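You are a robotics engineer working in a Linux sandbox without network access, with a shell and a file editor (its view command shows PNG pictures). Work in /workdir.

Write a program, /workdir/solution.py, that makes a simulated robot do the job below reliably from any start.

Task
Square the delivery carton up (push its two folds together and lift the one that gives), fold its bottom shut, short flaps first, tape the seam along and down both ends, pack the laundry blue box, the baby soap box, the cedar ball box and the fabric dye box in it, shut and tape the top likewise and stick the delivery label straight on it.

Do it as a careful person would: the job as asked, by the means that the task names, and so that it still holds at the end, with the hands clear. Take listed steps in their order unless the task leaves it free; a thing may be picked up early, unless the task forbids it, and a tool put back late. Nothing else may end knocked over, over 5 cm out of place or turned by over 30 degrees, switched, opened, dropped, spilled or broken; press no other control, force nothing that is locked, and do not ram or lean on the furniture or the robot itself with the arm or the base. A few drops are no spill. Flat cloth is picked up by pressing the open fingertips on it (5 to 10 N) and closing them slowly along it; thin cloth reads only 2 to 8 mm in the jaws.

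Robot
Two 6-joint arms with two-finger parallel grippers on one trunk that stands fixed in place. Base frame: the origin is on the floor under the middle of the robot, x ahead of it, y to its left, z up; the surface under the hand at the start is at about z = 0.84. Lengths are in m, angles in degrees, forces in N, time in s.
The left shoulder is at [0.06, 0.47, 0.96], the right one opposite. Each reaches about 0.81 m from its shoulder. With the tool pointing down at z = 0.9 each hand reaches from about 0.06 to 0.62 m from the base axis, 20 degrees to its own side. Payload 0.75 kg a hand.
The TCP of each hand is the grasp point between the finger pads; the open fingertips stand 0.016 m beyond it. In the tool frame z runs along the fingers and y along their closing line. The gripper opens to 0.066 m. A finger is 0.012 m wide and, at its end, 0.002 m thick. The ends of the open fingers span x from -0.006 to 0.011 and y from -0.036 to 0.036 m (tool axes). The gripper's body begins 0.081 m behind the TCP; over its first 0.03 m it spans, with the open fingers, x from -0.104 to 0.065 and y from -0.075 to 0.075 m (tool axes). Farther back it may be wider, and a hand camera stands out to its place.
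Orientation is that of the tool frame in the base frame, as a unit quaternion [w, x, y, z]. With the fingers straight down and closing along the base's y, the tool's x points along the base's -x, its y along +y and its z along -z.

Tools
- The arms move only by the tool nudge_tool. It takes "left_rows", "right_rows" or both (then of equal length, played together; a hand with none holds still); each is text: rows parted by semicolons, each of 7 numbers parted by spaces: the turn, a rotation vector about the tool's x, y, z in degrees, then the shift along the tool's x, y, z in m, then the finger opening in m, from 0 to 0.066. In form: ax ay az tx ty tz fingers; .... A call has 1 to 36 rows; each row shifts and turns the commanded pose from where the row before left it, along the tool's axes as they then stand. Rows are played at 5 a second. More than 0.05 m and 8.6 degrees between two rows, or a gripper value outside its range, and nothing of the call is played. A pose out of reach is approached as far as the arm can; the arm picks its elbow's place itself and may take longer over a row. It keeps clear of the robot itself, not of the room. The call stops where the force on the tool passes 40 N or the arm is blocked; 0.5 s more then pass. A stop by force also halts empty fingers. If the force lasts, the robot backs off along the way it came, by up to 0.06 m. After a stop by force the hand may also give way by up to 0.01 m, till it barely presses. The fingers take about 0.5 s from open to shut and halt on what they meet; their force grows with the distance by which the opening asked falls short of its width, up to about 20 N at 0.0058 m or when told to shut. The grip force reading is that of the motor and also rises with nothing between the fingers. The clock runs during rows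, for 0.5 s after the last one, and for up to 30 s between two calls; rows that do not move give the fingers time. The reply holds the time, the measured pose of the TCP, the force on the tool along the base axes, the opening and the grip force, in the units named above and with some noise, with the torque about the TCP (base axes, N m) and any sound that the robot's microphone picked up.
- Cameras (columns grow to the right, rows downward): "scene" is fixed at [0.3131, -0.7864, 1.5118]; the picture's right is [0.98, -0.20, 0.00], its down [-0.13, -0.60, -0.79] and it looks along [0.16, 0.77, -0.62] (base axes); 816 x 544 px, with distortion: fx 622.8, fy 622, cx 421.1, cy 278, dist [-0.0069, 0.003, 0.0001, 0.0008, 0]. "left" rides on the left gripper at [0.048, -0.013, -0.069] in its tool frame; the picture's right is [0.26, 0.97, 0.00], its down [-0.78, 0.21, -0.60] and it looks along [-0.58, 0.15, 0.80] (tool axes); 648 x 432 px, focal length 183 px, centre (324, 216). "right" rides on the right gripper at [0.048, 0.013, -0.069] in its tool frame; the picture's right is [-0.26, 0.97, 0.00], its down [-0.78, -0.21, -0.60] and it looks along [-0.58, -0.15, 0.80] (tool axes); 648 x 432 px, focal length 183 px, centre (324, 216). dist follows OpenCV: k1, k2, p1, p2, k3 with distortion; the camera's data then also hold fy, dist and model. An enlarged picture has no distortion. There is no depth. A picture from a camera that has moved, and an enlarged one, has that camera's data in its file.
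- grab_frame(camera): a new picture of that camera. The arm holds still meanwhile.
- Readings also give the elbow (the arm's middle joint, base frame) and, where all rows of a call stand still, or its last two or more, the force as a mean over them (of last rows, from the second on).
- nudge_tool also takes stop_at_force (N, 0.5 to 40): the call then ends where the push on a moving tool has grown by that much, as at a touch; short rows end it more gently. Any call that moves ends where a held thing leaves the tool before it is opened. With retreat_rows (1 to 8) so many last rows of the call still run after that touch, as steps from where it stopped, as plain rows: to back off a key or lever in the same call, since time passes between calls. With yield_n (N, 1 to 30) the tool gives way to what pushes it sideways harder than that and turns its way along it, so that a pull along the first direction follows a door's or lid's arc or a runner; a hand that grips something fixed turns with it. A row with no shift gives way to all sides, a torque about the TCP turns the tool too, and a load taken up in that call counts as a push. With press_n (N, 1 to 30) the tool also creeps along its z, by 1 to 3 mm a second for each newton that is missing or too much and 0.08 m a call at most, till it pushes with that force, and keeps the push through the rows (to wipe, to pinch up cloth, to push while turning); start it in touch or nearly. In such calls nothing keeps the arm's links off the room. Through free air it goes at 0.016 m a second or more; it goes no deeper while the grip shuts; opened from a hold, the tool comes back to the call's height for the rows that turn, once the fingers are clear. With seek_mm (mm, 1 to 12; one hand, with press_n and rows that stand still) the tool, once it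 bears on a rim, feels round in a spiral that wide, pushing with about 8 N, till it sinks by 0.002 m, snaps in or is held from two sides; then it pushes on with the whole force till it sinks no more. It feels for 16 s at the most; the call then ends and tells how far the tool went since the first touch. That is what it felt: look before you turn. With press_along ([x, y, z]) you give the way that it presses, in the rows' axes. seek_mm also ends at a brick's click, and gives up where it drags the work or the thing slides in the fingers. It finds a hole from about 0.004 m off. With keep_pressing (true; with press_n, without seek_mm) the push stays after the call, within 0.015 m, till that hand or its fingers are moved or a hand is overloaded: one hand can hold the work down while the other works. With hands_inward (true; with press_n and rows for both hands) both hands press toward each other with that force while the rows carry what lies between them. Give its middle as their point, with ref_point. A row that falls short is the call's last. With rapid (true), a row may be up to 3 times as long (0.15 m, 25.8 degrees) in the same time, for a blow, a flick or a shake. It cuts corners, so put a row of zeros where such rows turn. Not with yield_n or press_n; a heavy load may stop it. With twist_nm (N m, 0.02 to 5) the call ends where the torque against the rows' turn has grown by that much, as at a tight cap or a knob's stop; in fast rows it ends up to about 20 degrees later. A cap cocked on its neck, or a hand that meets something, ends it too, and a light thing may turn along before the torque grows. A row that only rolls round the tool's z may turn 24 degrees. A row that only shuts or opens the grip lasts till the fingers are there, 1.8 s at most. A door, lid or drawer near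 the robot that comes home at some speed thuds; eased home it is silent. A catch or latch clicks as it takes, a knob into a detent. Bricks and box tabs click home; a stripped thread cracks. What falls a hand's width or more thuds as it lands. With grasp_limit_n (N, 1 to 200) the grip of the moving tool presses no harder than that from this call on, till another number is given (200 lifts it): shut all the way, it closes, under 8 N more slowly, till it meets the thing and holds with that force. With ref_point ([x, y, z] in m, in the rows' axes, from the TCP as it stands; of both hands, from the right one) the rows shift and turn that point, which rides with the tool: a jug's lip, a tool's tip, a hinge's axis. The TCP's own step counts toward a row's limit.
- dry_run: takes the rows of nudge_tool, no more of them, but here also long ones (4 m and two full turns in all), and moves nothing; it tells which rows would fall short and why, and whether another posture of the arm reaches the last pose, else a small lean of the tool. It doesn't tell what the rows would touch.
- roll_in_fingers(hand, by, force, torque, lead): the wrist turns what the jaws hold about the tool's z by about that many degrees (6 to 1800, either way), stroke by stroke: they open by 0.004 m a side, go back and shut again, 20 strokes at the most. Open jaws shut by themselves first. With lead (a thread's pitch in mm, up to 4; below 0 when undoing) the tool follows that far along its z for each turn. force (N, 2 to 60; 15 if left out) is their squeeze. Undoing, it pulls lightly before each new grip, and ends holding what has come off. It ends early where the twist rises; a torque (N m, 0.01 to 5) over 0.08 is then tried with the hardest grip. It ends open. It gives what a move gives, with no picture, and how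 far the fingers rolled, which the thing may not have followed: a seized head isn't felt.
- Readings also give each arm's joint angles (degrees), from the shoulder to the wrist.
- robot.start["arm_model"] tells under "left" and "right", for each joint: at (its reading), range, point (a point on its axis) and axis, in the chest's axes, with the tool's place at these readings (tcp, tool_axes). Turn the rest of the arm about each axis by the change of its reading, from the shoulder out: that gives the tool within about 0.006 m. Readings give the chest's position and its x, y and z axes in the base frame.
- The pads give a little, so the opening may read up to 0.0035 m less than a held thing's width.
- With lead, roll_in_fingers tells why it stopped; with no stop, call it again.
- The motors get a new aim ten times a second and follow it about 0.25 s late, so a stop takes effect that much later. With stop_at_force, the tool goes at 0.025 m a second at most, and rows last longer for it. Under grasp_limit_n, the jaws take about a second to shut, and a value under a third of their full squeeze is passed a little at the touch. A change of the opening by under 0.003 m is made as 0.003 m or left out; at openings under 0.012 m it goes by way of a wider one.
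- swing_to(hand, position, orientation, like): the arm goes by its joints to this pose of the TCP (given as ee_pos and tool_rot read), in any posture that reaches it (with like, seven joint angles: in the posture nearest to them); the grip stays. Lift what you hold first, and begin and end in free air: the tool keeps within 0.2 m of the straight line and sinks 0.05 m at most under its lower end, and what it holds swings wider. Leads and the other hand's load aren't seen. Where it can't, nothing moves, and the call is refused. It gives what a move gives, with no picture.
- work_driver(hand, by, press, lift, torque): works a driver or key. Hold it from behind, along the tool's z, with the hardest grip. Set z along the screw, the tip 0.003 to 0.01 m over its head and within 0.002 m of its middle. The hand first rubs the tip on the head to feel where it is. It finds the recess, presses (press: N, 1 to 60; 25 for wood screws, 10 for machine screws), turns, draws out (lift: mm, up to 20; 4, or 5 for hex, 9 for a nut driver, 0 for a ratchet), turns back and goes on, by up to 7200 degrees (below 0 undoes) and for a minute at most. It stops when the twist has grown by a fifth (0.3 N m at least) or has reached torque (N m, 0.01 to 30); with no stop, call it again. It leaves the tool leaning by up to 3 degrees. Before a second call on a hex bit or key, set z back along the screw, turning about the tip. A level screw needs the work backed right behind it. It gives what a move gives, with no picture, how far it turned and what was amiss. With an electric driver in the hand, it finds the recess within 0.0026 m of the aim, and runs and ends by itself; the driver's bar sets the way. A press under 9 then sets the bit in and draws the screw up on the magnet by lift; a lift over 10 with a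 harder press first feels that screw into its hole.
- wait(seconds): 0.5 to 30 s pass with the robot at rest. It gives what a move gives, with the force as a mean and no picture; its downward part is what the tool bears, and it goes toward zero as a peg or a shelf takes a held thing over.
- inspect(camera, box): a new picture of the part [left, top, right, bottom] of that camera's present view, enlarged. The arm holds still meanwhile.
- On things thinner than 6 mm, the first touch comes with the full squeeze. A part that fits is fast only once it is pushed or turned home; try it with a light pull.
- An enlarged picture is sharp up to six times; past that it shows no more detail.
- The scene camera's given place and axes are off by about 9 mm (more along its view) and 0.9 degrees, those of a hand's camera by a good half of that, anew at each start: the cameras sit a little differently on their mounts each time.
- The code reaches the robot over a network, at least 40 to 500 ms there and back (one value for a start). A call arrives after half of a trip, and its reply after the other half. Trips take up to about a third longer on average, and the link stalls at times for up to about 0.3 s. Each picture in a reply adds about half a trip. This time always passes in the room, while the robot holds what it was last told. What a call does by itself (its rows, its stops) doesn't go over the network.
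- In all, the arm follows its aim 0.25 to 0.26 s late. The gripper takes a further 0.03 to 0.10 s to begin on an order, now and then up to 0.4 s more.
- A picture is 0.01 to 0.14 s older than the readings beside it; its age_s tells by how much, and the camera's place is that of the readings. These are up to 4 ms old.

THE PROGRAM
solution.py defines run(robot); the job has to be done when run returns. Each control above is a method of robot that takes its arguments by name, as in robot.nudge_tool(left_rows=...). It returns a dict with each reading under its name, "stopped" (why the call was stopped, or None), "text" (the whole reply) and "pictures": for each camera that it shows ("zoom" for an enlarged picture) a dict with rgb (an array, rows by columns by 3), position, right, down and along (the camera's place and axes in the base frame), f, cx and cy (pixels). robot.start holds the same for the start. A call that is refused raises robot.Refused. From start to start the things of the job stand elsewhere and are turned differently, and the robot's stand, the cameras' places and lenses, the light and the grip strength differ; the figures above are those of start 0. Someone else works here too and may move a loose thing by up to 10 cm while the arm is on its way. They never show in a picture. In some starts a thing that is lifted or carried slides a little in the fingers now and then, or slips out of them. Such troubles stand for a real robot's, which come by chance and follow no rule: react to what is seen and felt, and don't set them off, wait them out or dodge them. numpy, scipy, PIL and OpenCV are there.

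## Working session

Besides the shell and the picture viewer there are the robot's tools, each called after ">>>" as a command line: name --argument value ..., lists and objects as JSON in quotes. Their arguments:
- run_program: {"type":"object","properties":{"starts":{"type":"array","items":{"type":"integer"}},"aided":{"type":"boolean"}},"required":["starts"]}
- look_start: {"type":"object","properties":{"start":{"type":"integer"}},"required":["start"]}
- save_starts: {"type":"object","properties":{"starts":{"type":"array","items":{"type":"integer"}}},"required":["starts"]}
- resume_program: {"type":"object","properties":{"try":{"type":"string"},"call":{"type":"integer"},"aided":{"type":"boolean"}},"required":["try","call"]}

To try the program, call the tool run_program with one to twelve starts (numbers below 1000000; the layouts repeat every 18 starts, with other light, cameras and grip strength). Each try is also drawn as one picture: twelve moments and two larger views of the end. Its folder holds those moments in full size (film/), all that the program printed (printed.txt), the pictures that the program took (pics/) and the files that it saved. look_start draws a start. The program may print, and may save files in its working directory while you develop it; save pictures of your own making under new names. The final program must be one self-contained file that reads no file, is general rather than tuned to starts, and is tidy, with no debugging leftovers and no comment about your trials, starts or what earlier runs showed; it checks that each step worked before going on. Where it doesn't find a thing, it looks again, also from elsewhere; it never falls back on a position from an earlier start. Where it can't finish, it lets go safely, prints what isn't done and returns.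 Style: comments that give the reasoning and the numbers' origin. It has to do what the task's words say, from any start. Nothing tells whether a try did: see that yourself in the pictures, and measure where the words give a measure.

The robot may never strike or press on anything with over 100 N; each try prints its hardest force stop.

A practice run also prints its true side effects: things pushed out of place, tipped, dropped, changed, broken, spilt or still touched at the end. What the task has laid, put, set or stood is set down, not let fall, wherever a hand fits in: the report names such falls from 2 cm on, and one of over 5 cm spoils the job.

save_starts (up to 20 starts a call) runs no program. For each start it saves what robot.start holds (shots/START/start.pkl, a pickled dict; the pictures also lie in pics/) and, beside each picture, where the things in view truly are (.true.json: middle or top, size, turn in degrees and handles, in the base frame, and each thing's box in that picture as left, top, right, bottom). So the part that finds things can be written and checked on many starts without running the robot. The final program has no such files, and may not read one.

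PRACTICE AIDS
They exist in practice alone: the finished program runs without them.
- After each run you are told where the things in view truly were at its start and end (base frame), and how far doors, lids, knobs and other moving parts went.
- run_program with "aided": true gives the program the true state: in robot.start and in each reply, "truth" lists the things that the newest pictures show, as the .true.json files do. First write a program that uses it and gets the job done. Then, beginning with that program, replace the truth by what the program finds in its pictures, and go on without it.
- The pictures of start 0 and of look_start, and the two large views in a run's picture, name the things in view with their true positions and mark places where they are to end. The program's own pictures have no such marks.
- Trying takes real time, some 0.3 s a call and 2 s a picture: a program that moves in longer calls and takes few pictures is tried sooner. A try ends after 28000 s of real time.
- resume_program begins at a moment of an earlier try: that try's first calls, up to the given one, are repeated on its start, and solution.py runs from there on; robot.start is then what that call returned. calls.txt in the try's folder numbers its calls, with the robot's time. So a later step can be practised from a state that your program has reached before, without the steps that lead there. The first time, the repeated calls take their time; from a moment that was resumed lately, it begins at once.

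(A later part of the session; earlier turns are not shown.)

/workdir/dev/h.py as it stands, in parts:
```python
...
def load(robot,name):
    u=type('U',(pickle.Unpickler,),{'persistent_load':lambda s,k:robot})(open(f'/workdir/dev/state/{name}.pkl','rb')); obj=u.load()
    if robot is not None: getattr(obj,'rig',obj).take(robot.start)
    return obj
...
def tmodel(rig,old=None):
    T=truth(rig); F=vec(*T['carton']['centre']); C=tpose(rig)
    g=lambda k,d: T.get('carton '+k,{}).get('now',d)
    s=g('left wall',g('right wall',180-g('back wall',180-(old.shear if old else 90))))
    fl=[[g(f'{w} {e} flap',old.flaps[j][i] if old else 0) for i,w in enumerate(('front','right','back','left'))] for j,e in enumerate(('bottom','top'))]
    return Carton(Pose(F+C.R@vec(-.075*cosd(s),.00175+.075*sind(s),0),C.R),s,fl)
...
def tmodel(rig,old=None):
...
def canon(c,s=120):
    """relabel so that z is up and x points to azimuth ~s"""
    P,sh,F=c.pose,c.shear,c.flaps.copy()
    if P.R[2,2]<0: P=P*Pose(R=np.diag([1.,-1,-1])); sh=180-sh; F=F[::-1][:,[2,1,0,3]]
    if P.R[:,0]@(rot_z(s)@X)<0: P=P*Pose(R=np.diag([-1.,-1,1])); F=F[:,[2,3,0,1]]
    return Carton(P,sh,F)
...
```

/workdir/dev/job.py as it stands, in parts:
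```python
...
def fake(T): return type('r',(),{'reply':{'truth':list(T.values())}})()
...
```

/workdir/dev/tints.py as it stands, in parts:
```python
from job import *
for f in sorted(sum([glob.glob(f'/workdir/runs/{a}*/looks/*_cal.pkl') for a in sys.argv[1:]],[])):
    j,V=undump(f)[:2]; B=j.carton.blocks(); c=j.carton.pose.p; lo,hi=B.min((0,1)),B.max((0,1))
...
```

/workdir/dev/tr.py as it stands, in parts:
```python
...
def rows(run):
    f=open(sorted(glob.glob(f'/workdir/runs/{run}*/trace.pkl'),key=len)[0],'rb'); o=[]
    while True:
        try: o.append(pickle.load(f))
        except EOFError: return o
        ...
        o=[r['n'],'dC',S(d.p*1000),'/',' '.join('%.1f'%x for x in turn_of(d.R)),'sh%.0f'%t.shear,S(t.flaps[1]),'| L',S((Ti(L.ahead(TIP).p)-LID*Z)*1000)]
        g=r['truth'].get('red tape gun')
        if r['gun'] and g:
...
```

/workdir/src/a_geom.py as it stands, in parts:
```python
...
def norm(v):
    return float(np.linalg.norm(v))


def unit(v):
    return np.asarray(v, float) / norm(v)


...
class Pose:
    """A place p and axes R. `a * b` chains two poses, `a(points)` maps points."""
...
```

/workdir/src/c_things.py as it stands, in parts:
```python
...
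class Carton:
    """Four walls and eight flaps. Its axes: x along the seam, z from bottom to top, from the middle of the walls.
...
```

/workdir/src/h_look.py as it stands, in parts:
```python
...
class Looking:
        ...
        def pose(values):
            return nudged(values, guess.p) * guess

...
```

```bash
cd /workdir/dev; cat > lat.py <<'E'
"""python3 dev/lat.py RUNS: lateral error of the roller per strip (first wall, lid thirds, last wall), and rips against it"""
from tr import *
H={}
for d in sorted(sum([glob.glob(f'/workdir/runs/{a}*') for a in sys.argv[1:]],[])):
    old=None; o=[]; last=None; out=[]
    f=open(d+'/trace.pkl','rb'); rs=[]
    while True:
        try: rs.append(pickle.load(f))
        except EOFError: break
    for r in rs+[dict(carton=rs[-1]['carton'],gun=None,truth={})]:
        if not r['carton']: continue
        B=Carton(Pose(*r['carton'][:2]),*r['carton'][2:]); g=r['truth'].get('red tape gun')
        if not r['gun']:
            if len(o)>10:
                A=np.array(o); s=[]
                for lo,hi in ((-200,-116),(-116,-30),(-30,40),(40,116),(116,200)):
                    m=(A[:,0]>lo)&(A[:,0]<=hi); s.append('%d(%d,%.0f)'%(np.median(A[m,1][:4 if lo>100 else 99]),np.median(A[m,2][:4 if lo>100 else 99]),np.median(A[m,3][:4 if lo>100 else 99])) if m.any() else '-')
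                out.append(' '.join(s))
            o=[]; last=None; continue
        if not g: continue
        t=old=tmodel(fake(r['truth']),old) or old; t=canon(t,B.seam); Ti=t.pose.inv(); R=Pose(*r['arms'][1][:2])
        P=R.inv(); c=P(g['centre']); u=unit(c-P(g['handles'][0])-.0165*Y); w=unit(np.cross(u,Y)); G=R*Pose(c,np.column_stack([u,np.cross(w,u),w]))
        I=Pose(*r['gun']); goal=Pose(*r['arms'][1][2:4]); ro=(Ti(G(ROLLER))-LID*Z)*1000; df=Ti.R@((R*I)(ROLLER)-(goal*I)(ROLLER))*1000
        n=len(re.findall(r'\brip\b',' '.join(r['heard'])))
        on='lid' if abs(ro[0])<112 and 9<ro[2]<15 and df[2]>5 else 'wall' if 120<abs(ro[0])<129 and ro[2]<0 else None
        if on:
            o.append((ro[0],ro[1],1000*(t.pose.inv().R@(G(ROLLER)-(R*I)(ROLLER)))[1],math.degrees(math.asin(u[2]))))
            if last is not None and last[0]==on and norm(ro-last[1])>19: H.setdefault((on,int(np.clip(min(ro[1],last[1][1],key=abs),-12,16)//2*2)),[]).append(n>0)
        last=(on,ro) if on else None
    print(d[14:].replace('start',''),' | '.join(out))
for k in sorted(H): print(k,'%d/%d'%(sum(H[k]),len(H[k])),end='; ')
E
python3 lat.py 111 112 115
```

```text
111_6 -1(0,-0) 1(1,-1) 6(3,-1) 8(6,-2) 5(6,-2) | -1(0,-0) 1(0,-0) 4(2,-1) 1(3,-1) 3(3,-1) | 2(1,1) 2(0,2) 4(2,1) 4(2,1) 4(2,1)
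111_7 0(0,-1) 1(1,-1) 1(2,-1) 1(1,-1) 1(1,-1) | 0(0,-1) -2(-4,0) -1(0,-1) 0(0,-1) 0(-1,-1)
111_8 0(-2,1) -3(0,1) -2(0,0) -4(0,0) -4(0,1) | 4(1,-1) 2(1,-1) 0(1,-1) 0(1,-1) 0(0,-1)
112_10 -7(0,0) 0(1,-0) 4(1,-0) 4(2,-0) 3(2,-0) | 3(1,-1) -2(-4,1) -1(-3,1) -2(-4,1) -2(-4,1)
112_11 -2(-1,0) 5(0,-0) 7(3,-1) 1(5,-1) 6(5,-1) | -2(-3,-0) 0(-1,-1) 0(-1,-1) 4(4,-2) 3(3,-2) | 1(0,-1) 0(-1,-1) 3(1,-2) 3(2,-2) 2(2,-1)
112_12 
112_13 0(0,-0) 0(1,-1) 0(0,-0) 0(0,-1) 0(0,-1) | 1(0,-0) 3(3,-1) 5(4,-1) 3(3,-1) 1(1,-1)
112_15 0(-2,0) 16(12,-3) 17(16,-4) 17(17,-4) 12(11,-2) | 0(-1,-0) -1(-2,0) 0(0,-0) -1(0,-0) 3(3,-0) | 0(-1,-0) 3(0,-1) 4(2,-1) 5(3,-1) 7(5,-1) | 1(-1,-0) 0(-3,1) 0(0,-0) 1(0,-0) 4(2,-0) | -1(-3,1) 4(2,-0) 8(7,-2) 11(8,-1) 16(14,-3)
112_16 -6(-5,2) -9(-5,2) -5(-5,2) -4(-2,1) -3(-3,1) | -2(-4,2) -1(-2,2) -1(-3,2) -4(-3,2) 7(6,-0) | -2(-4,1) -2(-4,1) -4(-3,1) -3(-4,1) 0(0,-0) | -2(-3,1) -2(-3,1) -3(-4,1) -2(-3,1) -2(-3,1)
112_22 
112_9 
115_12 -7(-7,1) 0(-1,-1) 0(0,-1) -2(0,-1) 2(3,-2) | 0(0,-0) 0(-1,-0) -1(-1,-0) 0(0,-1) 0(-2,-0)
115_18 0(1,0) -1(0,0) 0(0,0) 1(0,0) -2(0,1) | -1(-1,-0) -3(-1,-0) -2(-2,0) -2(0,-0) -4(-1,0) | 2(0,-0) 2(1,-1) 4(2,-1) 4(2,-1) 4(2,-1)
115_19 0(1,0) -4(1,-0) -3(3,-0) 0(3,-1) -1(3,-0) | 3(2,-1) 6(5,-2) 5(6,-2) 6(8,-2) 14(9,-2)
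115_20 -4(-3,1) 1(-1,0) 2(0,-0) 0(0,-0) 2(-1,-0) | 8(6,-2) 8(7,-3) 8(7,-3) 5(5,-3) 4(3,-2)
115_21 1(1,0) 4(4,-1) 8(8,-2) 11(12,-3) 12(12,-2) | -2(-4,0) -5(-5,1) -5(-5,1) -5(-4,0) -4(-4,1) | 3(1,-0) 3(1,-0) 14(12,-3) 14(12,-3) 12(10,-3)
115_22 -7(-1,1) 0(-1,1) 0(-1,0) -8(-1,1) 5(0,0)
115_23 -5(-3,1) 2(-3,0) 2(-1,-0) -7(0,-0) 5(-2,0) | -5(-7,1) -6(-6,0) -1(-4,-0) -3(-4,-0) -2(-4,-0)
115_9 -6(-7,1) -2(-5,1) -1(-4,0) -3(-4,0) 0(-1,-1) | -1(-3,-0) 2(0,-1) -1(-3,-0) -2(-3,-0) -3(-4,-0)
('lid', -10) 1/1; ('lid', -8) 0/1; ('lid', -6) 17/17; ('lid', -4) 35/36; ('lid', -2) 69/71; ('lid', 0) 64/67; ('lid', 2) 38/40; ('lid', 4) 19/22; ('lid', 6) 12/20; ('lid', 8) 1/2; ('lid', 10) 3/6; ('lid', 12) 3/5; ('lid', 14) 1/3; ('lid', 16) 0/10; ('wall', -8) 6/6; ('wall', -6) 5/7; ('wall', -4) 4/4; ('wall', -2) 14/14; ('wall', 0) 11/11; ('wall', 2) 15/15; ('wall', 4) 5/5; ('wall', 6) 2/3; ('wall', 8) 2/3; ('wall', 10) 0/1; ('wall', 12) 0/2; ('wall', 16) 0/9; 
```

```bash
cd /workdir; ls; ls src dev; wc -l src/*.py; cat solution.py
```

```text
dev
pics
runs
shots
solution.py
src
start0
dev:
__pycache__
aid.py
cal1.py
cal2.py
cal3.py
cal4.py
cal5.py
cal6.py
cal7.py
casts.py
drv.py
dry.py
ed.py
exp_lip.py
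fast.py
gh.py
h.py
job.py
kin.py
lat.py
lib.py
lid.py
mont.py
obs.pkl
p.sh
rec.py
rect.py
search1.py
search2.py
search3.py
show.py
state
sum.py
sysid.py
t1.py
tapes.py
tints.py
tp.py
tr.py
tv.py
two.py
tx.py
vis.py

src:
__pycache__
a_geom.py
b_arm.py
c_things.py
d_ways.py
e_see.py
f_calibrate.py
h_look.py
l_square.py
m_close.py
n_tape.py
o_turn.py
p_pack.py
q_label.py
z_job.py
   176 src/a_geom.py
   352 src/b_arm.py
   116 src/c_things.py
    77 src/d_ways.py
   213 src/e_see.py
    87 src/f_calibrate.py
   299 src/h_look.py
   106 src/l_square.py
   156 src/m_close.py
   320 src/n_tape.py
    81 src/o_turn.py
   198 src/p_pack.py
    77 src/q_label.py
   147 src/z_job.py
  2405 total
import sys; sys.path.insert(0,'/workdir/dev')  #base 0
from job import *
def run(robot): go(robot,'survey','end',src='')
```

```bash
cd /workdir; cat src/n_tape.py
```

```text
from m_close import *
# ---------------------------------------------------------------- taping

TAIL = LID - 0.052  # the roller goes this far down the end walls; the tape then reaches 60 mm down
GUN_DEPTH = 0.053  # how far below the handle's axis the TCP is, when the handle lies at the fingers' roots


def gun_at(roller, seam, lean):
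    """The gun with its roller at a point, for taping toward the heading `seam`; at lean 0 its handle is upright."""
    ahead = rot_z(seam) @ X
    x, y = -cosd(lean) * Z - sind(lean) * ahead, sind(lean) * Z - cosd(lean) * ahead
    R = np.column_stack([x, y, np.cross(x, y)])
    return Pose(roller - R @ ROLLER, R)


def twisted(gun, force, give):
    """The gun turned about the grip by `give` degrees per N m of its own weight and of a force on its roller."""
    grip, axis = gun(HANDLE), gun.R[:, 2]
    torque = np.cross(gun(ROLLER) - grip, force) + np.cross(gun((0.02, 0, 0)) - grip, -1.7 * Z)
    return gun.turned(give * axis * (axis @ torque), grip)


class Taping:
    """Takes the tape gun, tapes the seam that faces up, and lays the gun down."""

    def over_handle(self, gun, along, depth):
        """The right tool over the handle of the lying gun, its TCP that far below the handle's axis."""
        return Pose(gun((along, HANDLE[1], -depth)), aim(heading(gun.R[:, 0]), 90))

    def reach_for_gun(self, along, depth, above, opening):
        """Bring the right hand over the lying gun's handle, and see from there that it has not been moved."""
        for _ in range(4):
            self.travel(self.right, self.over_handle(self.gun.pose, along, depth) + above * Z, opening, vec(0, 0, 90, 0, 90, 0))
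            if self.stays(self.gun, self.right, 0.006):
                self.gun_home = self.gun_home or self.gun.pose
                return self.over_handle(self.gun.pose, along, depth)
            self.see(self.gun, self.right, 0.3, 75)
        raise Trouble('the tape gun does not stay where it was seen')

    def slide_gun(self, goal):
        """Take the lying gun's handle between the fingertips and slide it over its board."""
        rig, right = self.rig, self.right
        start, end = self.reach_for_gun(-0.052, 0.004, 0.08, OPEN), self.over_handle(goal, -0.052, 0.004)
        rig.move({right: start + 0.035 * Z}, speed=0.08)
        rig.settle(right)
        rig.move({right: start}, speed=0.06)
        rig.settle(right)
        rig.move({right: 0.0}, hold=2)
        rig.move({right: end}, speed=0.06)
        rig.move({right: [0.05, end + 0.07 * Z]})
        self.gun.pose = goal
        self.see(self.gun, right, 0.3, 75)

    def overhanging(self, y):
        """The gun at that y, lying with the place where it is held 27 mm out over the table's edge."""
        point = vec(self.table_edge - y * sind(self.table_slant) - 0.027 - HANDLE[0], y, 0)
        return Pose(point + Z * (self.support(point + ROLL) + self.gun.size[2] / 2))

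    def take_gun(self):
        """Between the fingertips the gun would swing down. So its handle is drawn out over the table's edge and
        taken at the fingers' roots, where it lies against the hand."""
        rig, right, gun = self.rig, self.right, self.gun
        self.see(gun, right, 0.3, 75)
        for _ in range(3):
            goal = self.overhanging(gun.pose.p[1])
            if abs(gun.pose(HANDLE)[0] - goal(HANDLE)[0]) < 0.008 and abs(heading(gun.pose.R[:, 0])) < 12:
                break
            self.slide_gun(goal)
        deep = self.reach_for_gun(HANDLE[0], GUN_DEPTH, 0.125, OPEN)
        rig.move({right: (deep + 0.03 * Z, 0.05)}, speed=0.08)
        rig.settle(right)
        rig.move({right: deep}, speed=0.04)
        rig.settle(right, tries=1)
        rig.move({right: 0.0}, hold=3)
        if not 0.007 < right.opening < 0.017:
            raise Trouble("the gun's handle is not between the fingers' roots")
        self.carry(right, gun, 0.2, -GUN_DEPTH)
        rig.move({right: deep + 0.12 * Z}, speed=0.06)
        self.show_gun()
        self.check_gun()

    def show_gun(self):
        """The gun can slide and swing in the plane of the jaws, which the left camera sees from the side."""
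        self.travel(self.right, Pose(self.carton.pose.p * (0, 1, 0) + (0.27, -0.13, 1.1), aim(0, 90)))
        self.watch(self.left, (self.right.pose * self.gun.in_hand).p, 0.26, -15, 5)
        self.see_held(self.gun, self.shots('left', 'scene'))

    def find_gun(self):
        """Look for the gun under the place where it left the hand."""
        gun = self.gun
        gun.pose = Pose(vec(*gun.pose.p[:2], self.support(gun.pose(ROLL)) + gun.size[2] / 2), rot_z(heading(gun.pose.R[:, 0])))
        self.see(gun, self.right, 0.3, 75)

    def check_gun(self):
        """The fingers toe in, so the jaws are forced open as the handle slides toward their tips."""
        if self.right.opening > self.right.load[2] + 0.002 or abs(self.gun.in_hand.R[2, 0]) > sind(9):
            raise Trouble('the gun has slid in the jaws')

    def gun_has_shifted(self):
        """Over the carton the cameras see the gun to about 5 mm only, so just a larger change is believed."""
        before = self.gun.in_hand
        self.see_held(self.gun, self.track_carton())
        if norm(self.gun.in_hand(ROLLER) - before(ROLLER)) < 0.009:
            self.gun.in_hand = before
        return self.gun.in_hand is not before

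    def lay_gun(self, y):
        self.set_down(self.gun, self.overhanging(y), 0.05, vec(0, 0, 90, 0, 90, 0))

    def put_gun_back(self):
        if abs(self.gun.pose.p[1] - self.gun_home.p[1]) > 0.06:  # it cannot be slid up onto its board
            self.take_gun()
            self.lay_gun(self.gun_home.p[1])
        self.slide_gun(self.gun_home)

    def is_gun_back(self):
        return np.abs(self.gun.blocks() - self.gun_home(self.gun.parts)).max() < 0.025

    def hold_lid(self, along):
        """The left fingers come down astride the seam and hold both long flaps shut."""
        carton, rig, left = self.carton, self.rig, self.left

        def at(angle, dip):
            point = carton.flap(NEAR, angle)((along, 0.056, CARD / 2))
            _, half, z = carton.pose.inv()(point)
            pose = tip(carton.pose((along, 0, z + 0.004)), aim(carton.seam - 180, dip))
            return left.pressing(pose, -Z * np.interp(angle, (52, 90), (0, 19))), min(OPEN, max(2 * half - 0.004, 0.03))

        dip = next((dip for dip in range(50, 30, -4) if left.stretch(at(45, dip)[0] + 0.025 * Z) < REACH), 30)
        self.travel(left, at(45, dip)[0] + 0.025 * Z, OPEN)
        self.carton_stays()
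        rig.settle(left)
        rig.move({left: [at(angle, dip) for angle in sweep(50, 90)]}, speed=0.06, hold=1)
        if carton.pose.inv()(left.pose.ahead(TIP).p)[2] > LID + 0.014:
            raise Trouble('the long flaps do not shut')
        carton.flaps[TOP] = 90

    def roller(self, x, z, facing, lean, force):
        """The right tool's pose with the roller pressing on the carton at (x, z) of its seam's plane.

        `facing` is the surface's direction: -90 the right wall, 0 the lid, 90 the left wall. The gun twists about
        the grip by 8 degrees per N m, wrist and pads together, and the arm gives by 1 mm for 0.8 N."""
        carton = self.carton
        normal = carton.pose.R @ vec(sind(facing), 0, cosd(facing))
        gun = gun_at(carton.pose((x, 0, z)) + normal * ROLLER_RADIUS, carton.seam, lean)
        pose = twisted(gun, normal * force, -8) * self.gun.in_hand.inv() - normal * force / 800
        # Over the lid the wrist is bent backward. Where it would be nearly straight, its last joint would run into
        # its stop, so there the gun is skewed by a few degrees.
        skewed = [pose.turned(-skew * Z, gun(ROLLER)) for skew in (range(22) if facing == 0 else ())]
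        return next((at for at in skewed if any(q[4] < 0 and q[3] > 20 and q[5] < 155 for q in self.right.postures(at))), pose)

    def over_the_top(self, start, end):
        """Postures from one call of `roller` to another, across the place where the wrist is straight.

        Keeping the gun upright there would spin the forearm into its stop. So the forearm and the wrist go evenly
        from the one value to the other, and the gun may lean sideways meanwhile; its roller stays where it should be."""
        right, ahead = self.right, self.carton.pose.R[:, 0]
        first, last = (next((q for q in right.postures(self.roller(*station)) if q[4] * side > 0), None)
                       for station, side in ((start, 1), (end, -1)))
        if first is None or last is None:
            raise Trouble('the gun cannot be brought round the first edge')
        point, postures = self.gun.in_hand(ROLLER), []
        for share in np.linspace(0, 1, 14):
            wanted, q = self.roller(*(vec(*start) + share * (vec(*end) - start))), first + share * (last - first)

            def miss(change):
                pose = right.forward(q + np.insert(change, 3, (0, 0)))
                spin = turn_of(pose.R @ wanted.R.T)
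                clear = unit(Z - ahead) * 0.025 * math.radians(norm(spin))  # a roller that leans dips one rim
                return [*(pose(point) - wanted(point) - clear) * 1000, spin @ np.cross(Z, ahead)]

            postures.append(q + np.insert(least_squares(miss, np.zeros(4)).x, 3, (0, 0)))
        return postures

    def roll(self, x, z, facing, lean, force, tries=4, speed=0.05):
        """Move the roller on to a place, steering it by the joints' readings.

        The force readings are all friction. How hard the roller presses shows in how far the soft arm is held
        back, and it goes deeper till that is right."""
        right, carton = self.right, self.carton
        normal = carton.pose.R @ vec(sind(facing), 0, cosd(facing))
        for _ in range(tries):
            self.rig.move({right: self.roller(x, z, facing, lean, force) + self.steer}, speed=speed)
            is_at, sent_to = ((pose * self.gun.in_hand)(ROLLER) for pose in (right.pose, right.goal))
            miss = (carton.pose((x, 0, z)) + normal * ROLLER_RADIUS
                    - twisted(right.pose * self.gun.in_hand, normal * force, 3)(ROLLER))
            if norm(is_at - sent_to) > 0.028:
                raise Trouble('the roller is caught')
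            if force:
                sunk = miss @ normal
                lever = np.cross(is_at - right.pose.p, normal) @ right.pose.R[:, 2]
                lacking = force * (1 / 800 + math.radians(4.9) * lever ** 2) - (is_at - sent_to) @ normal
                # Deeper than this the roller has slipped off the lid's edge, or is pushing the carton away.
                deepest = 0.008 if not facing and abs(x) > END - 0.02 else 0.014
                miss = miss - normal * (sunk + (lacking if sunk < deepest else 0))
            self.steer = np.clip(self.steer + 0.7 * miss, -0.02, 0.02)
            if norm(miss) < 0.003:
                break

    def press_tape(self, places, rips, again=None):
        """The tape rips off its roll for every 20 mm that stick. If that is not heard as often as it should be, the
        carton is looked at anew, and the roller goes a little harder over the same places, or over those given."""
        wanted = self.rig.heard['rip'] + rips
        for more, way in ((0, places), (1.5, again or places)):
            if more:
                self.track_carton()
            for index, (*place, force) in enumerate(way):
                self.roll(*place, force + more, 2 if index else 6, 0.035)
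            if self.rig.heard['rip'] >= wanted:
                break

    def tape(self, aside):
        """One strip up the right wall, along the seam and down the left wall; then the gun is laid down at y = aside."""
        self.take_gun()
        self.hold_lid(0.072)
        self.in_one_piece = False
        self.tape_first_wall()
        snaps = self.rig.heard['snap']  # before that, the tape may catch on the other seam's tail and start anew
        self.tape_lid()
        self.tape_last_wall()
        self.strips += 1
        self.in_one_piece = self.rig.heard['snap'] == snaps
        self.cut_tape()
        self.lay_gun(aside)

    def is_taped(self):
        if self.carton.flaps[TOP, [FAR, NEAR]].min() < 84:
            return False
        if not (self.in_one_piece and self.shows_tape()):
            if self.strips < 3:
                return False
            print('! Even after three strips, the tape does not show everywhere.')
        self.strips = 0
        return True

    def tape_first_wall(self):
        rig, right = self.rig, self.right
        self.steer = np.zeros(3)
        self.travel(right, self.roller(-END - 0.05, LID + 0.01, -90, -48, 0), like=vec(0, 0, 90, 90, 60, 110))
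        self.check_gun()
        self.gun_has_shifted()
        self.roll(-END - 0.01, TAIL, -90, -55, 0)
        lower, tail, middle, upper, edge = [(-END, z, -90, -55, 6.5)
                                            for z in (TAIL - 0.008, TAIL, LID - 0.031, LID - 0.014, LID - 0.006)]
        self.press_tape([tail, middle], 2, [lower, middle])
        self.press_tape([upper], 1, [edge])
        start, end = (-END - 0.002, LID, -70, -35, 0), (-END + 0.006, LID + 0.005, 0, 30, 0)
        rig.move({right: self.roller(*start)}, speed=0.06)
        self.track_carton()
        rig.follow({right: self.over_the_top(start, end)})
        self.steer = np.zeros(3)
        self.track_carton()  # if the tape's pull had tipped it, it has now dropped back
        self.roll(*end)

    def tape_lid(self):
        carton, rig, left = self.carton, self.rig, self.left
        places = [(x, LID, 0, np.interp(x, (-END, -0.03), (31, 12)), 6) for x in np.linspace(0.008 - END, -0.03, 4)]
        self.press_tape(places[:1], 1)  # it has to stick right at the edge, or it is cut there
        self.press_tape(places[1:], 3)
        # The tape holds the flaps now. The left hand makes way and holds the carton beside the tape,
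        # because the tape's pull would tip it over.
        beside = self.beside_seam()
        rig.move({left: [left.pose + carton.pose.R @ vec(0.02, 0, 0.012), (beside + 0.02 * Z, 0.0)]}, speed=0.08)
        rig.settle(left)
        rig.move({left: [beside, left.pressing(beside, -14 * Z)]}, speed=0.05)
        self.track_carton()
        self.press_tape([(x, LID, 0, np.interp(x, (-0.03, END), (12, 31)), 6) for x in np.linspace(-0.028, END - 0.013, 6)], 5)
        self.steer = np.zeros(3)
        self.track_carton()

    def beside_seam(self):
        return tip(self.carton.pose((0.09, -0.064, LID + 0.005)), aim(self.carton.seam - 222, 21))

    def tape_last_wall(self):
        """Pressed end on, the gun tends to swing aside between the jaws till its roll lies against the hand.
        If it has done so, the wall is taped again with the gun as it then sits."""
        self.roll(END, LID + 0.005, 15, 50, 0, tries=1)
        self.roll(END + 0.004, LID + 0.003, 55, 75, 0, tries=1)
        for _ in range(3):
            # Set on any higher, the roller would climb back onto the edge.
            self.roll(END + 0.006, LID - 0.02, 90, 85, 0)
            places = [(END, LID - drop, 90, 85, 5.5) for drop in (0.022, 0.013, 0.032, 0.049, 0.055)]
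            self.press_tape(places[:-1], 3, places)
            self.roll(END + 0.008, TAIL + 0.01, 90, 85, 0, tries=1)
            if not self.gun_has_shifted():
                break

    def cut_tape(self):
        """The blade cuts the tape once the gun is about 0.1 m from where it last stuck. Then the left hand lets go."""
        carton, rig, left, right = self.carton, self.rig, self.left, self.right
        off = self.roller(END, TAIL, 90, 85, 0)
        rig.move({right: [off + carton.pose.R @ vec(0.014, 0.025, 0.02), off + carton.pose.R @ vec(0.018, 0.07, 0.135)]}, speed=0.08)
        beside = self.beside_seam()
        rig.move({left: [beside + 0.015 * Z, beside + carton.pose.R @ vec(0.05, -0.01, 0.04)]})

    def shows_tape(self):
        """Whether the seam and both tails show redder than the card beside them, without a gap."""
        carton, whole = self.carton, True
        views = self.shots('left', 'right', 'scene') + [self.watch(self.right, carton.pose((-END, 0, LID - 0.03)), 0.24, 55, 30)]
        self.log('tape', views, carton, carton, None)
        for side in (-1, 0, 1):
            spots = ([(side * END, LID - drop) for drop in np.arange(0.008, 0.053, 0.004)] if side
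                     else [(x, LID) for x in np.arange(0.008 - END, END - 0.007, 0.004)])
            across = np.outer((0.008, 0.012, 0.016, 0.036, 0.044, 0.052), (-1, 1)).ravel()  # the tape is 48 mm wide
            points = carton.pose([[(x, y, z) for y in across] for x, z in spots])
            normal = carton.pose.R @ (side * X if side else Z)
            contrast, sharpness = np.zeros((2, len(views), len(spots)))
            for index, view in enumerate(views):
                if unit(view.pose.p - points[0, 0]) @ normal > 0.3:
                    pixels = view.pixels(points)
                    tint = np.log(view.sample(pixels) + 4) @ vec(1, -1, 0)
                    contrast[index] = np.median(tint[:, :6], 1) - np.median(tint[:, 6:], 1)
                    sharpness[index] = (np.linalg.norm(np.gradient(pixels[:, 0], axis=0), axis=1)
                                        * view.sees(points.reshape(-1, 3)).reshape(tint.shape).all(1))
            # Glare may hide the tape from one camera; a blurred view may hide a gap.
            contrast = np.where(sharpness > sharpness.max(0) / 2, contrast, -1).max(0)[sharpness.any(0)]
            print('tape', side, np.round(contrast * 100)[::1 if side else 3].astype(int))
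            # In log(red/green), tape differs from card by 0.08 in deep shade and by 0.2 in the light.
            whole &= (contrast < 0.045).sum() < 2
        return whole
```

```bash
cd /workdir; cat src/m_close.py src/z_job.py
```

```text
from l_square import *
# ---------------------------------------------------------------- shutting an end


CREASED = 84  # short flaps that rest any higher jam the long ones
WRIST_LIMIT = 117  # the level right hand turns no farther left than this, beside the carton


def crease_force(bend):
    """A long crease takes about 7.5 N at 58 mm, once it is bent by 20 degrees; a short one two thirds of that."""
    return 7.5 * min(max(bend / 20, 0), 1)


class Closing:
    """Folds the flaps of the end that faces up."""

    def fold_short_flaps(self):
        # Both flaps are pushed at once, so the forces cancel; two fingertips on each keep the open tube square.
        carton, rig = self.carton, self.rig
        taped = carton.flaps[BOTTOM, NEAR] > 45
        grip = {self.left: OPEN, self.right: 0.012 if taped else OPEN}

        def at(arm, angle):
            wall = LEFT if arm is self.left else RIGHT
            R = (aim(carton.seam - 180, np.interp(angle, (0, 90), (28, 37))) if arm is self.left
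                 else aim(min(carton.seam, WRIST_LIMIT if taped else 180), np.interp(angle, (0, 90), (12, 42))))
            pose = carton.touch(wall, angle, 0, np.interp(angle, (30, 100), (0.058, 0.05)), R, grip[arm])
            return pose, -carton.flap(wall, angle).R[:, 2] * crease_force(angle) * 0.66

        for arm in (self.right, self.left):
            self.travel(arm, at(arm, -25)[0] + 0.02 * Z, grip[arm])
        self.carton_stays()
        rig.move({arm: [arm.pressing(*at(arm, angle)) for angle in sweep(-25, 104)] for arm in rig.arms}, speed=0.08)
        self.dwell()
        rig.move({arm: [at(arm, angle)[0] for angle in sweep(100, 35)] for arm in rig.arms}, speed=0.1)
        rig.move({arm: arm.goal.ahead(-0.03) + 0.03 * Z for arm in rig.arms})
        carton.flaps[TOP, [LEFT, RIGHT]] = 66

    def dwell(self):
        """Card that is held bent for ten seconds keeps six tenths of the bend."""
        self.rig.take(self.robot.wait(seconds=10))

    def crease_short_flaps(self):
        for wall in (RIGHT, LEFT):
            bend = self.carton.flaps[TOP, wall]
            if bend <= CREASED:
                self.crease_short_flap(wall, 0.015 if bend < 72 else 0.011)

    def crease_short_flap(self, wall, opening):
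        """Bend a short flap far into the empty carton, so that it stays shut by itself.

        The right fingers go down astride the wall and close: the forces stay within the hand."""
        carton, rig, right = self.carton, self.rig, self.right
        side = 1 if wall == LEFT else -1
        down = tip(carton.pose((side * (END - 0.006), -0.012, HINGE[1] - 0.023)), aim(carton.seam - 90, 80))
        self.travel(right, tip(down.ahead(TIP).p + 0.08 * Z, aim(carton.seam - 90, 72)), OPEN)
        rig.settle(right)
        rig.move({right: [down, opening]}, speed=0.06, hold=1)
        self.dwell()
        rig.move({right: [OPEN, tip(down.ahead(TIP).p + 0.08 * Z, aim(carton.seam - 90, 72))]}, speed=0.08)
        carton.flaps[TOP, wall] = 89

    def long_flap(self, arm, angle, along, begin=None):
        """Where a hand is when it has pushed its long flap to that angle; with `begin`, leaning into the push."""
        carton = self.carton
        if arm is self.left:
            # The fingers are turned toward the flap by more than they taper, so that their tip is what touches.
            wall, R = FAR, aim(carton.seam - 204, np.interp(angle, (20, 90), (18, 31)))
            pose = carton.touch(FAR, angle, -along, np.interp(angle, (50, 90), (0.06, 0.064)), R, 0)
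        else:
            wall, R = NEAR, aim(carton.seam - 90, np.interp(angle, (-50, 0, 90), (22, 40, 55)))
            pose = carton.touch(NEAR, angle, along, np.interp(angle, (30, 90), (0.06, 0.05)), R, OPEN)
        if begin is None:
            return pose
        return arm.pressing(pose, -carton.flap(wall, angle).R[:, 2] * crease_force(angle - begin))

    def long_flap_place(self, begin):
        """How far left of the middle the long flaps are pushed: as little as the left arm's reach allows."""
        return next((along for along in (0.03, 0.045, 0.06, 0.072) if self.left.stretch(
            self.long_flap(self.left, min(begin - 15, 0), along)) < REACH), 0.085)

    def fold_long_flaps(self):
        carton, rig, left, right = self.carton, self.rig, self.left, self.right
        if carton.flaps[TOP, [LEFT, RIGHT]].min() <= CREASED:
            return self.crease_short_flaps()
        along = self.long_flap_place(0)
        for arm, grip in ((right, OPEN), (left, 0)):
            self.travel(arm, self.long_flap(arm, -18, along) + 0.02 * Z, grip)
        self.carton_stays()
        rig.move({arm: self.long_flap(arm, -18, along) for arm in rig.arms})
        rig.settle(*rig.arms)
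        rig.move({arm: [self.long_flap(arm, angle, along, 0) for angle in sweep(-18, 36)] for arm in rig.arms}, speed=0.06)
        # A long flap that meets a short one's edge stops at about 7 degrees, and the hand would push the carton away.
        jammed, carton.flaps[TOP, [FAR, NEAR]] = carton.copy(), 36
        seen, agreement = self.find_carton(self.shots('left', 'right', 'scene'), [carton, jammed], 0.55)
        if agreement > 0.55 and seen.flaps[TOP, [FAR, NEAR]].min() < 14:
            self.carton.flaps[TOP] = 15, 78, 15, 78
            raise Trouble('a short flap jams the long ones')
        rig.move({arm: [self.long_flap(arm, angle, along, 0) for angle in sweep(42, 92)] for arm in rig.arms}, speed=0.06)
        self.release_long_flaps({left: along, right: along})

    def release_long_flaps(self, along):
        carton, rig = self.carton, self.rig
        self.dwell()
        rig.move({arm: [self.long_flap(arm, angle, along[arm]) for angle in sweep(85, 30)] for arm in rig.arms}, speed=0.1)
        rig.move({arm: arm.goal.ahead(-0.04) + 0.02 * Z for arm in rig.arms})
        carton.flaps[TOP] = 54, 90, 54, 90

    def wedge(self, height):
        return tip(self.carton.pose((0, 0.028, HINGE[1] + height)), aim(self.carton.seam - 90, 82))

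    def hold_short_flaps(self):
        """The right jaws spread between the edges of the short flaps and take them down.

        The edges catch on the tapering fingers and press the jaws together like a toggle. The jaws yield step by step,
        so that it does not snap through. Their opening tells how far up the fingers the edges sit."""
        carton, rig, right = self.carton, self.rig, self.right
        self.travel(right, self.wedge(FLAP * cosd(carton.flaps[TOP, [LEFT, RIGHT]].min()) + 0.03), 0.03)
        self.carton_stays()
        rig.settle(right)
        rig.move({right: [self.wedge(0.017), OPEN]}, speed=0.06, hold=1)
        depth, grip = 0.014, OPEN
        for _ in range(10):
            rig.move({right: (self.wedge(-depth), grip)}, speed=0.04)
            caught = np.interp((LONG + CARD - right.opening) / 2 - FLAP, FINGER[:, 3], TIP - FINGER[:, 0])
            lack = (right.pose.p - self.wedge(-caught).p)[2]
            self.note(f'wedge {depth:.4f} {caught:.4f} {lack:.4f}')
            if lack < 0.001:
                break
            depth, grip = depth + min(lack, 0.004), min(grip, right.opening + 0.004)
        if lack > 0.006:
            raise Trouble('the short flaps do not go down')
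        carton.flaps[TOP, [LEFT, RIGHT]] = 90

    def fold_long_flaps_over_goods(self):
        """Over the goods the short flaps cannot be bent far enough to stay shut, and standing up they would jam the
        long ones. So the right hand holds them, and the carton, while the left one folds the far flap over them.
        Then the left hand holds that down while the right one folds the near flap."""
        carton, rig, left, right = self.carton, self.rig, self.left, self.right
        far, near = carton.flaps[TOP, [FAR, NEAR]]
        along = self.long_flap_place(far)
        if near < 10:
            self.hold_short_flaps()
        self.travel(left, self.long_flap(left, far - 16, along) + 0.01 * Z, 0)
        rig.settle(left)
        rig.move({left: [self.long_flap(left, angle, along, far) for angle in sweep(far - 16, 90)]}, speed=0.06)
        rig.move({left: left.pressing(self.long_flap(left, 90, along), -21 * Z)}, speed=0.04)
        if left.pose.p[2] > self.long_flap(left, 90, along).p[2] + 0.015:
            raise Trouble('the far flap does not go down')
        carton.flaps[TOP, FAR] = 90
        if near < 10:
            rig.move({right: [0.03, self.wedge(0.09)]}, speed=0.08)
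        self.travel(right, self.long_flap(right, near - 16, along - 0.03), OPEN, like=vec(60, 0, 120, -40, 40, 50))
        rig.settle(right)
        rig.move({right: [self.long_flap(right, angle, along - 0.03, near) for angle in sweep(near - 16, 92)]}, speed=0.06)
        self.release_long_flaps({left: along, right: along - 0.03})
from q_label import *
# ---------------------------------------------------------------- the job


class Job(Looking, Squaring, Closing, Taping, Turning, Packing, Labelling):
    def __init__(self, robot):
        self.robot, self.rig = robot, Rig(robot)
        self.left, self.right = self.rig.arms
        self.held = {'left': (), 'right': ()}
        self.carton = self.gun_home = None
        self.strips, self.in_one_piece = 0, False  # how often the present seam has been taped, and how the last time
        self.gun = Thing('tape gun', ['red', 'tape'], (0.306, 0.125, 0.058), GUN_BLOCKS, GUN_SHAPE, HANDLE)
        self.boxes = [Thing(name, [colour], size) for name, colour, size in GOODS]
        self.label, self.feeder = Thing('label', ['white'], LABEL), Thing('label feeder', ['dark'], FEEDER)
        self.boards = [Thing(name, ['grey'], (0.34, wide, BOARD), span((-0.17, 0.17), (-wide / 2, wide / 2), (-BOARD, 0))[None],
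                             block((0, 0, 0), (0.34, wide, 0.0004))[None])
                       for name, wide in (('tape gun board', 0.16), ('goods board', 0.22))]
        # Till the table has been surveyed, the hands keep 0.1 m above it, and clear of its far side.
        self.room = np.array([PLATFORM, span((0.2, 1.1), (-0.9, 0.9), (0.7, TABLE + 0.1)), span((0.68, 1.1), (-0.9, 0.9), (0.7, 1.3))])

    def work_place(self, upright):
        """Where both hands reach the standing carton best, between the two boards (from a search over the moves)."""
        right, left = self.boards[0].blocks()[..., 1].max(), self.boards[1].blocks()[..., 1].min()
        if upright:
            x = self.table_edge + 0.065
            return Pose((x, min(max(-0.12 - 0.5 * (x - 0.335), right + 0.2), left - 0.145), TABLE + LID), rot_z(np.interp(x, (0.335, 0.435), (134, 130))))
        # On its open flaps it tips easily, so it goes as far onto the table as the left hand can follow.
        x = max(0.375, min(self.table_edge + 0.095, 0.415), self.table_edge + 0.06)
        return Pose((x, min(max(-0.155, right + 0.155), left - 0.15), TABLE + HINGE[0] + FLAP), rot_z(np.interp(x, (0.39, 0.43), (121, 118))))

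    def steps(self):
        """Per step: what it is, how it is done, how to tell that it is done, and whether the carton stands upright
        for it (None as long as it is too limp to be slid back to its place)."""
        def bent(least, *walls):
            return lambda: self.carton.flaps[TOP, list(walls)].min() > least

        def packing(box, end, side):
            return f'pack the {box.name}', lambda: self.pack(box, end, side), lambda: not box.pose, True

        return [
            ('square the carton up', self.square_up, lambda: not self.carton.lies, None),
            ('fold the short bottom flaps', self.fold_short_flaps, bent(55, LEFT, RIGHT), None),
            ('crease the short bottom flaps', self.crease_short_flaps, bent(CREASED, LEFT, RIGHT), None),
            ('fold the long bottom flaps', self.fold_long_flaps, bent(45, FAR, NEAR), False),
            ('tape the bottom', lambda: self.tape(self.boards[0].pose.p[1] - 0.16), self.is_taped, False),
            ('turn the carton over', lambda: self.turn_over(self.work_place(True)), lambda: self.carton.flaps[BOTTOM].min() > 45, False),
            ('spread the long top flaps', self.spread_long_flaps, lambda: self.carton.flaps[TOP, [FAR, NEAR]].max() < -28, True),
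            *map(packing, self.boxes, (1, -1, 1, -1), (-1, -1, 1, 1)),
            ('fold the short top flaps', self.fold_short_flaps, bent(55, LEFT, RIGHT), True),
            ('fold the long top flaps', self.fold_long_flaps_over_goods, bent(42, FAR, NEAR), True),
            ('tape the top', lambda: self.tape(self.gun_home.p[1]), self.is_taped, True),
            ('put the tape gun back', self.put_gun_back, self.is_gun_back, None),
            ('stick the label on', self.put_label, self.is_labelled, True),
        ]

    def square_up(self):
        if self.carton.shear < 48:  # any flatter, and the right hand has no room over the table to take the upper wall
            self.open_tube()
        else:
            self.stand_tube(self.work_place(False))

    def achieve(self, goal, act, reached, upright):
        for _ in range(6):
            if upright is not None and not any(arm.load for arm in self.rig.arms):
                place = self.work_place(upright)
                off = place.inv() * self.carton.pose
                if norm(off.p[:2]) > 0.015 or abs(heading(off.R[:, 0])) > 5:
                    self.attempt('slide the carton back', lambda: self.shift_carton(place))
            self.attempt(goal, act)
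            if reached():
                return
            print(f'! {goal}: not yet')
        raise Trouble(f'six tries to {goal} failed')

    def attempt(self, goal, act):
        """Do something once, get clear if it goes wrong, and see what has become of the carton."""
        before = self.carton.copy()
        try:
            act()
        except (Trouble, self.robot.Refused) as trouble:
            print(f'! {goal}: {trouble}')
            self.troubled()
            self.recover()
        if not self.carton.lies:
            self.carton.come_to_rest()
        self.see_carton(before, *[lying(place_of(before), 2)] * bool(before.lies))

    def recover(self):
        """Draw the hands back, look for what has slipped out of them, and lay the gun down for a fresh grip."""
        for _ in range(3):
            try:
                fallen = [thing for thing in (self.gun, *self.boxes) if thing.holder and thing.holder.has_lost_load()]
                for thing in fallen:
                    self.let_go(thing)
                for arm in (self.right, self.left):
                    self.draw_back(arm)
                for thing in fallen:
                    self.find_gun() if thing is self.gun else self.account_for(thing)
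                if self.gun.holder:
                    self.show_gun()
                    self.lay_gun(self.gun.pose.p[1])
                return
            except (Trouble, self.robot.Refused) as trouble:
                print(f'! get clear: {trouble}')
                self.troubled()
        raise Trouble('the hands cannot get clear')

    def draw_back(self, arm):
        if not len(self.held[arm.name]):
            arm.load = None
            self.rig.move({arm: (arm.pose, max(arm.grip, 0.03))})
        up = 0.13 if self.gun.holder is arm else 0.06  # far enough for the tape to tear off
        for back in (0.05, 0.02, 0):
            way = [arm.pose.ahead(-back / 2) + 0.01 * Z, arm.pose.ahead(-back) + up * Z]
            if arm.courses([arm.pose] + way, 1.0):
                return self.rig.move({arm: way}, speed=0.08)

    def clear_away(self):
        """Put down what the hands still hold, and fold both arms up."""
        for box in self.boxes:
            if box.holder is self.left:
                self.set_down(box, box.pose, OPEN)
            elif box.holder:
                self.stow(box, 0, 1)
        if self.gun_home and not self.is_gun_back():
            self.put_gun_back()
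        for arm in self.rig.arms:
            self.rest(arm)

    def troubled(self):
        pass


def run(robot):
    job = Job(robot)
    steps = job.steps()
    try:
        job.survey()
        while steps:
            job.achieve(*steps[0])
            del steps[0]
    except (Trouble, robot.Refused) as trouble:
        print(f'Stopped, because {trouble}. Not done: {", ".join(step[0] for step in steps)}.')
    try:
        job.clear_away()
    except (Trouble, robot.Refused) as trouble:
        print(f'Not all is cleared away, because {trouble}.')
```

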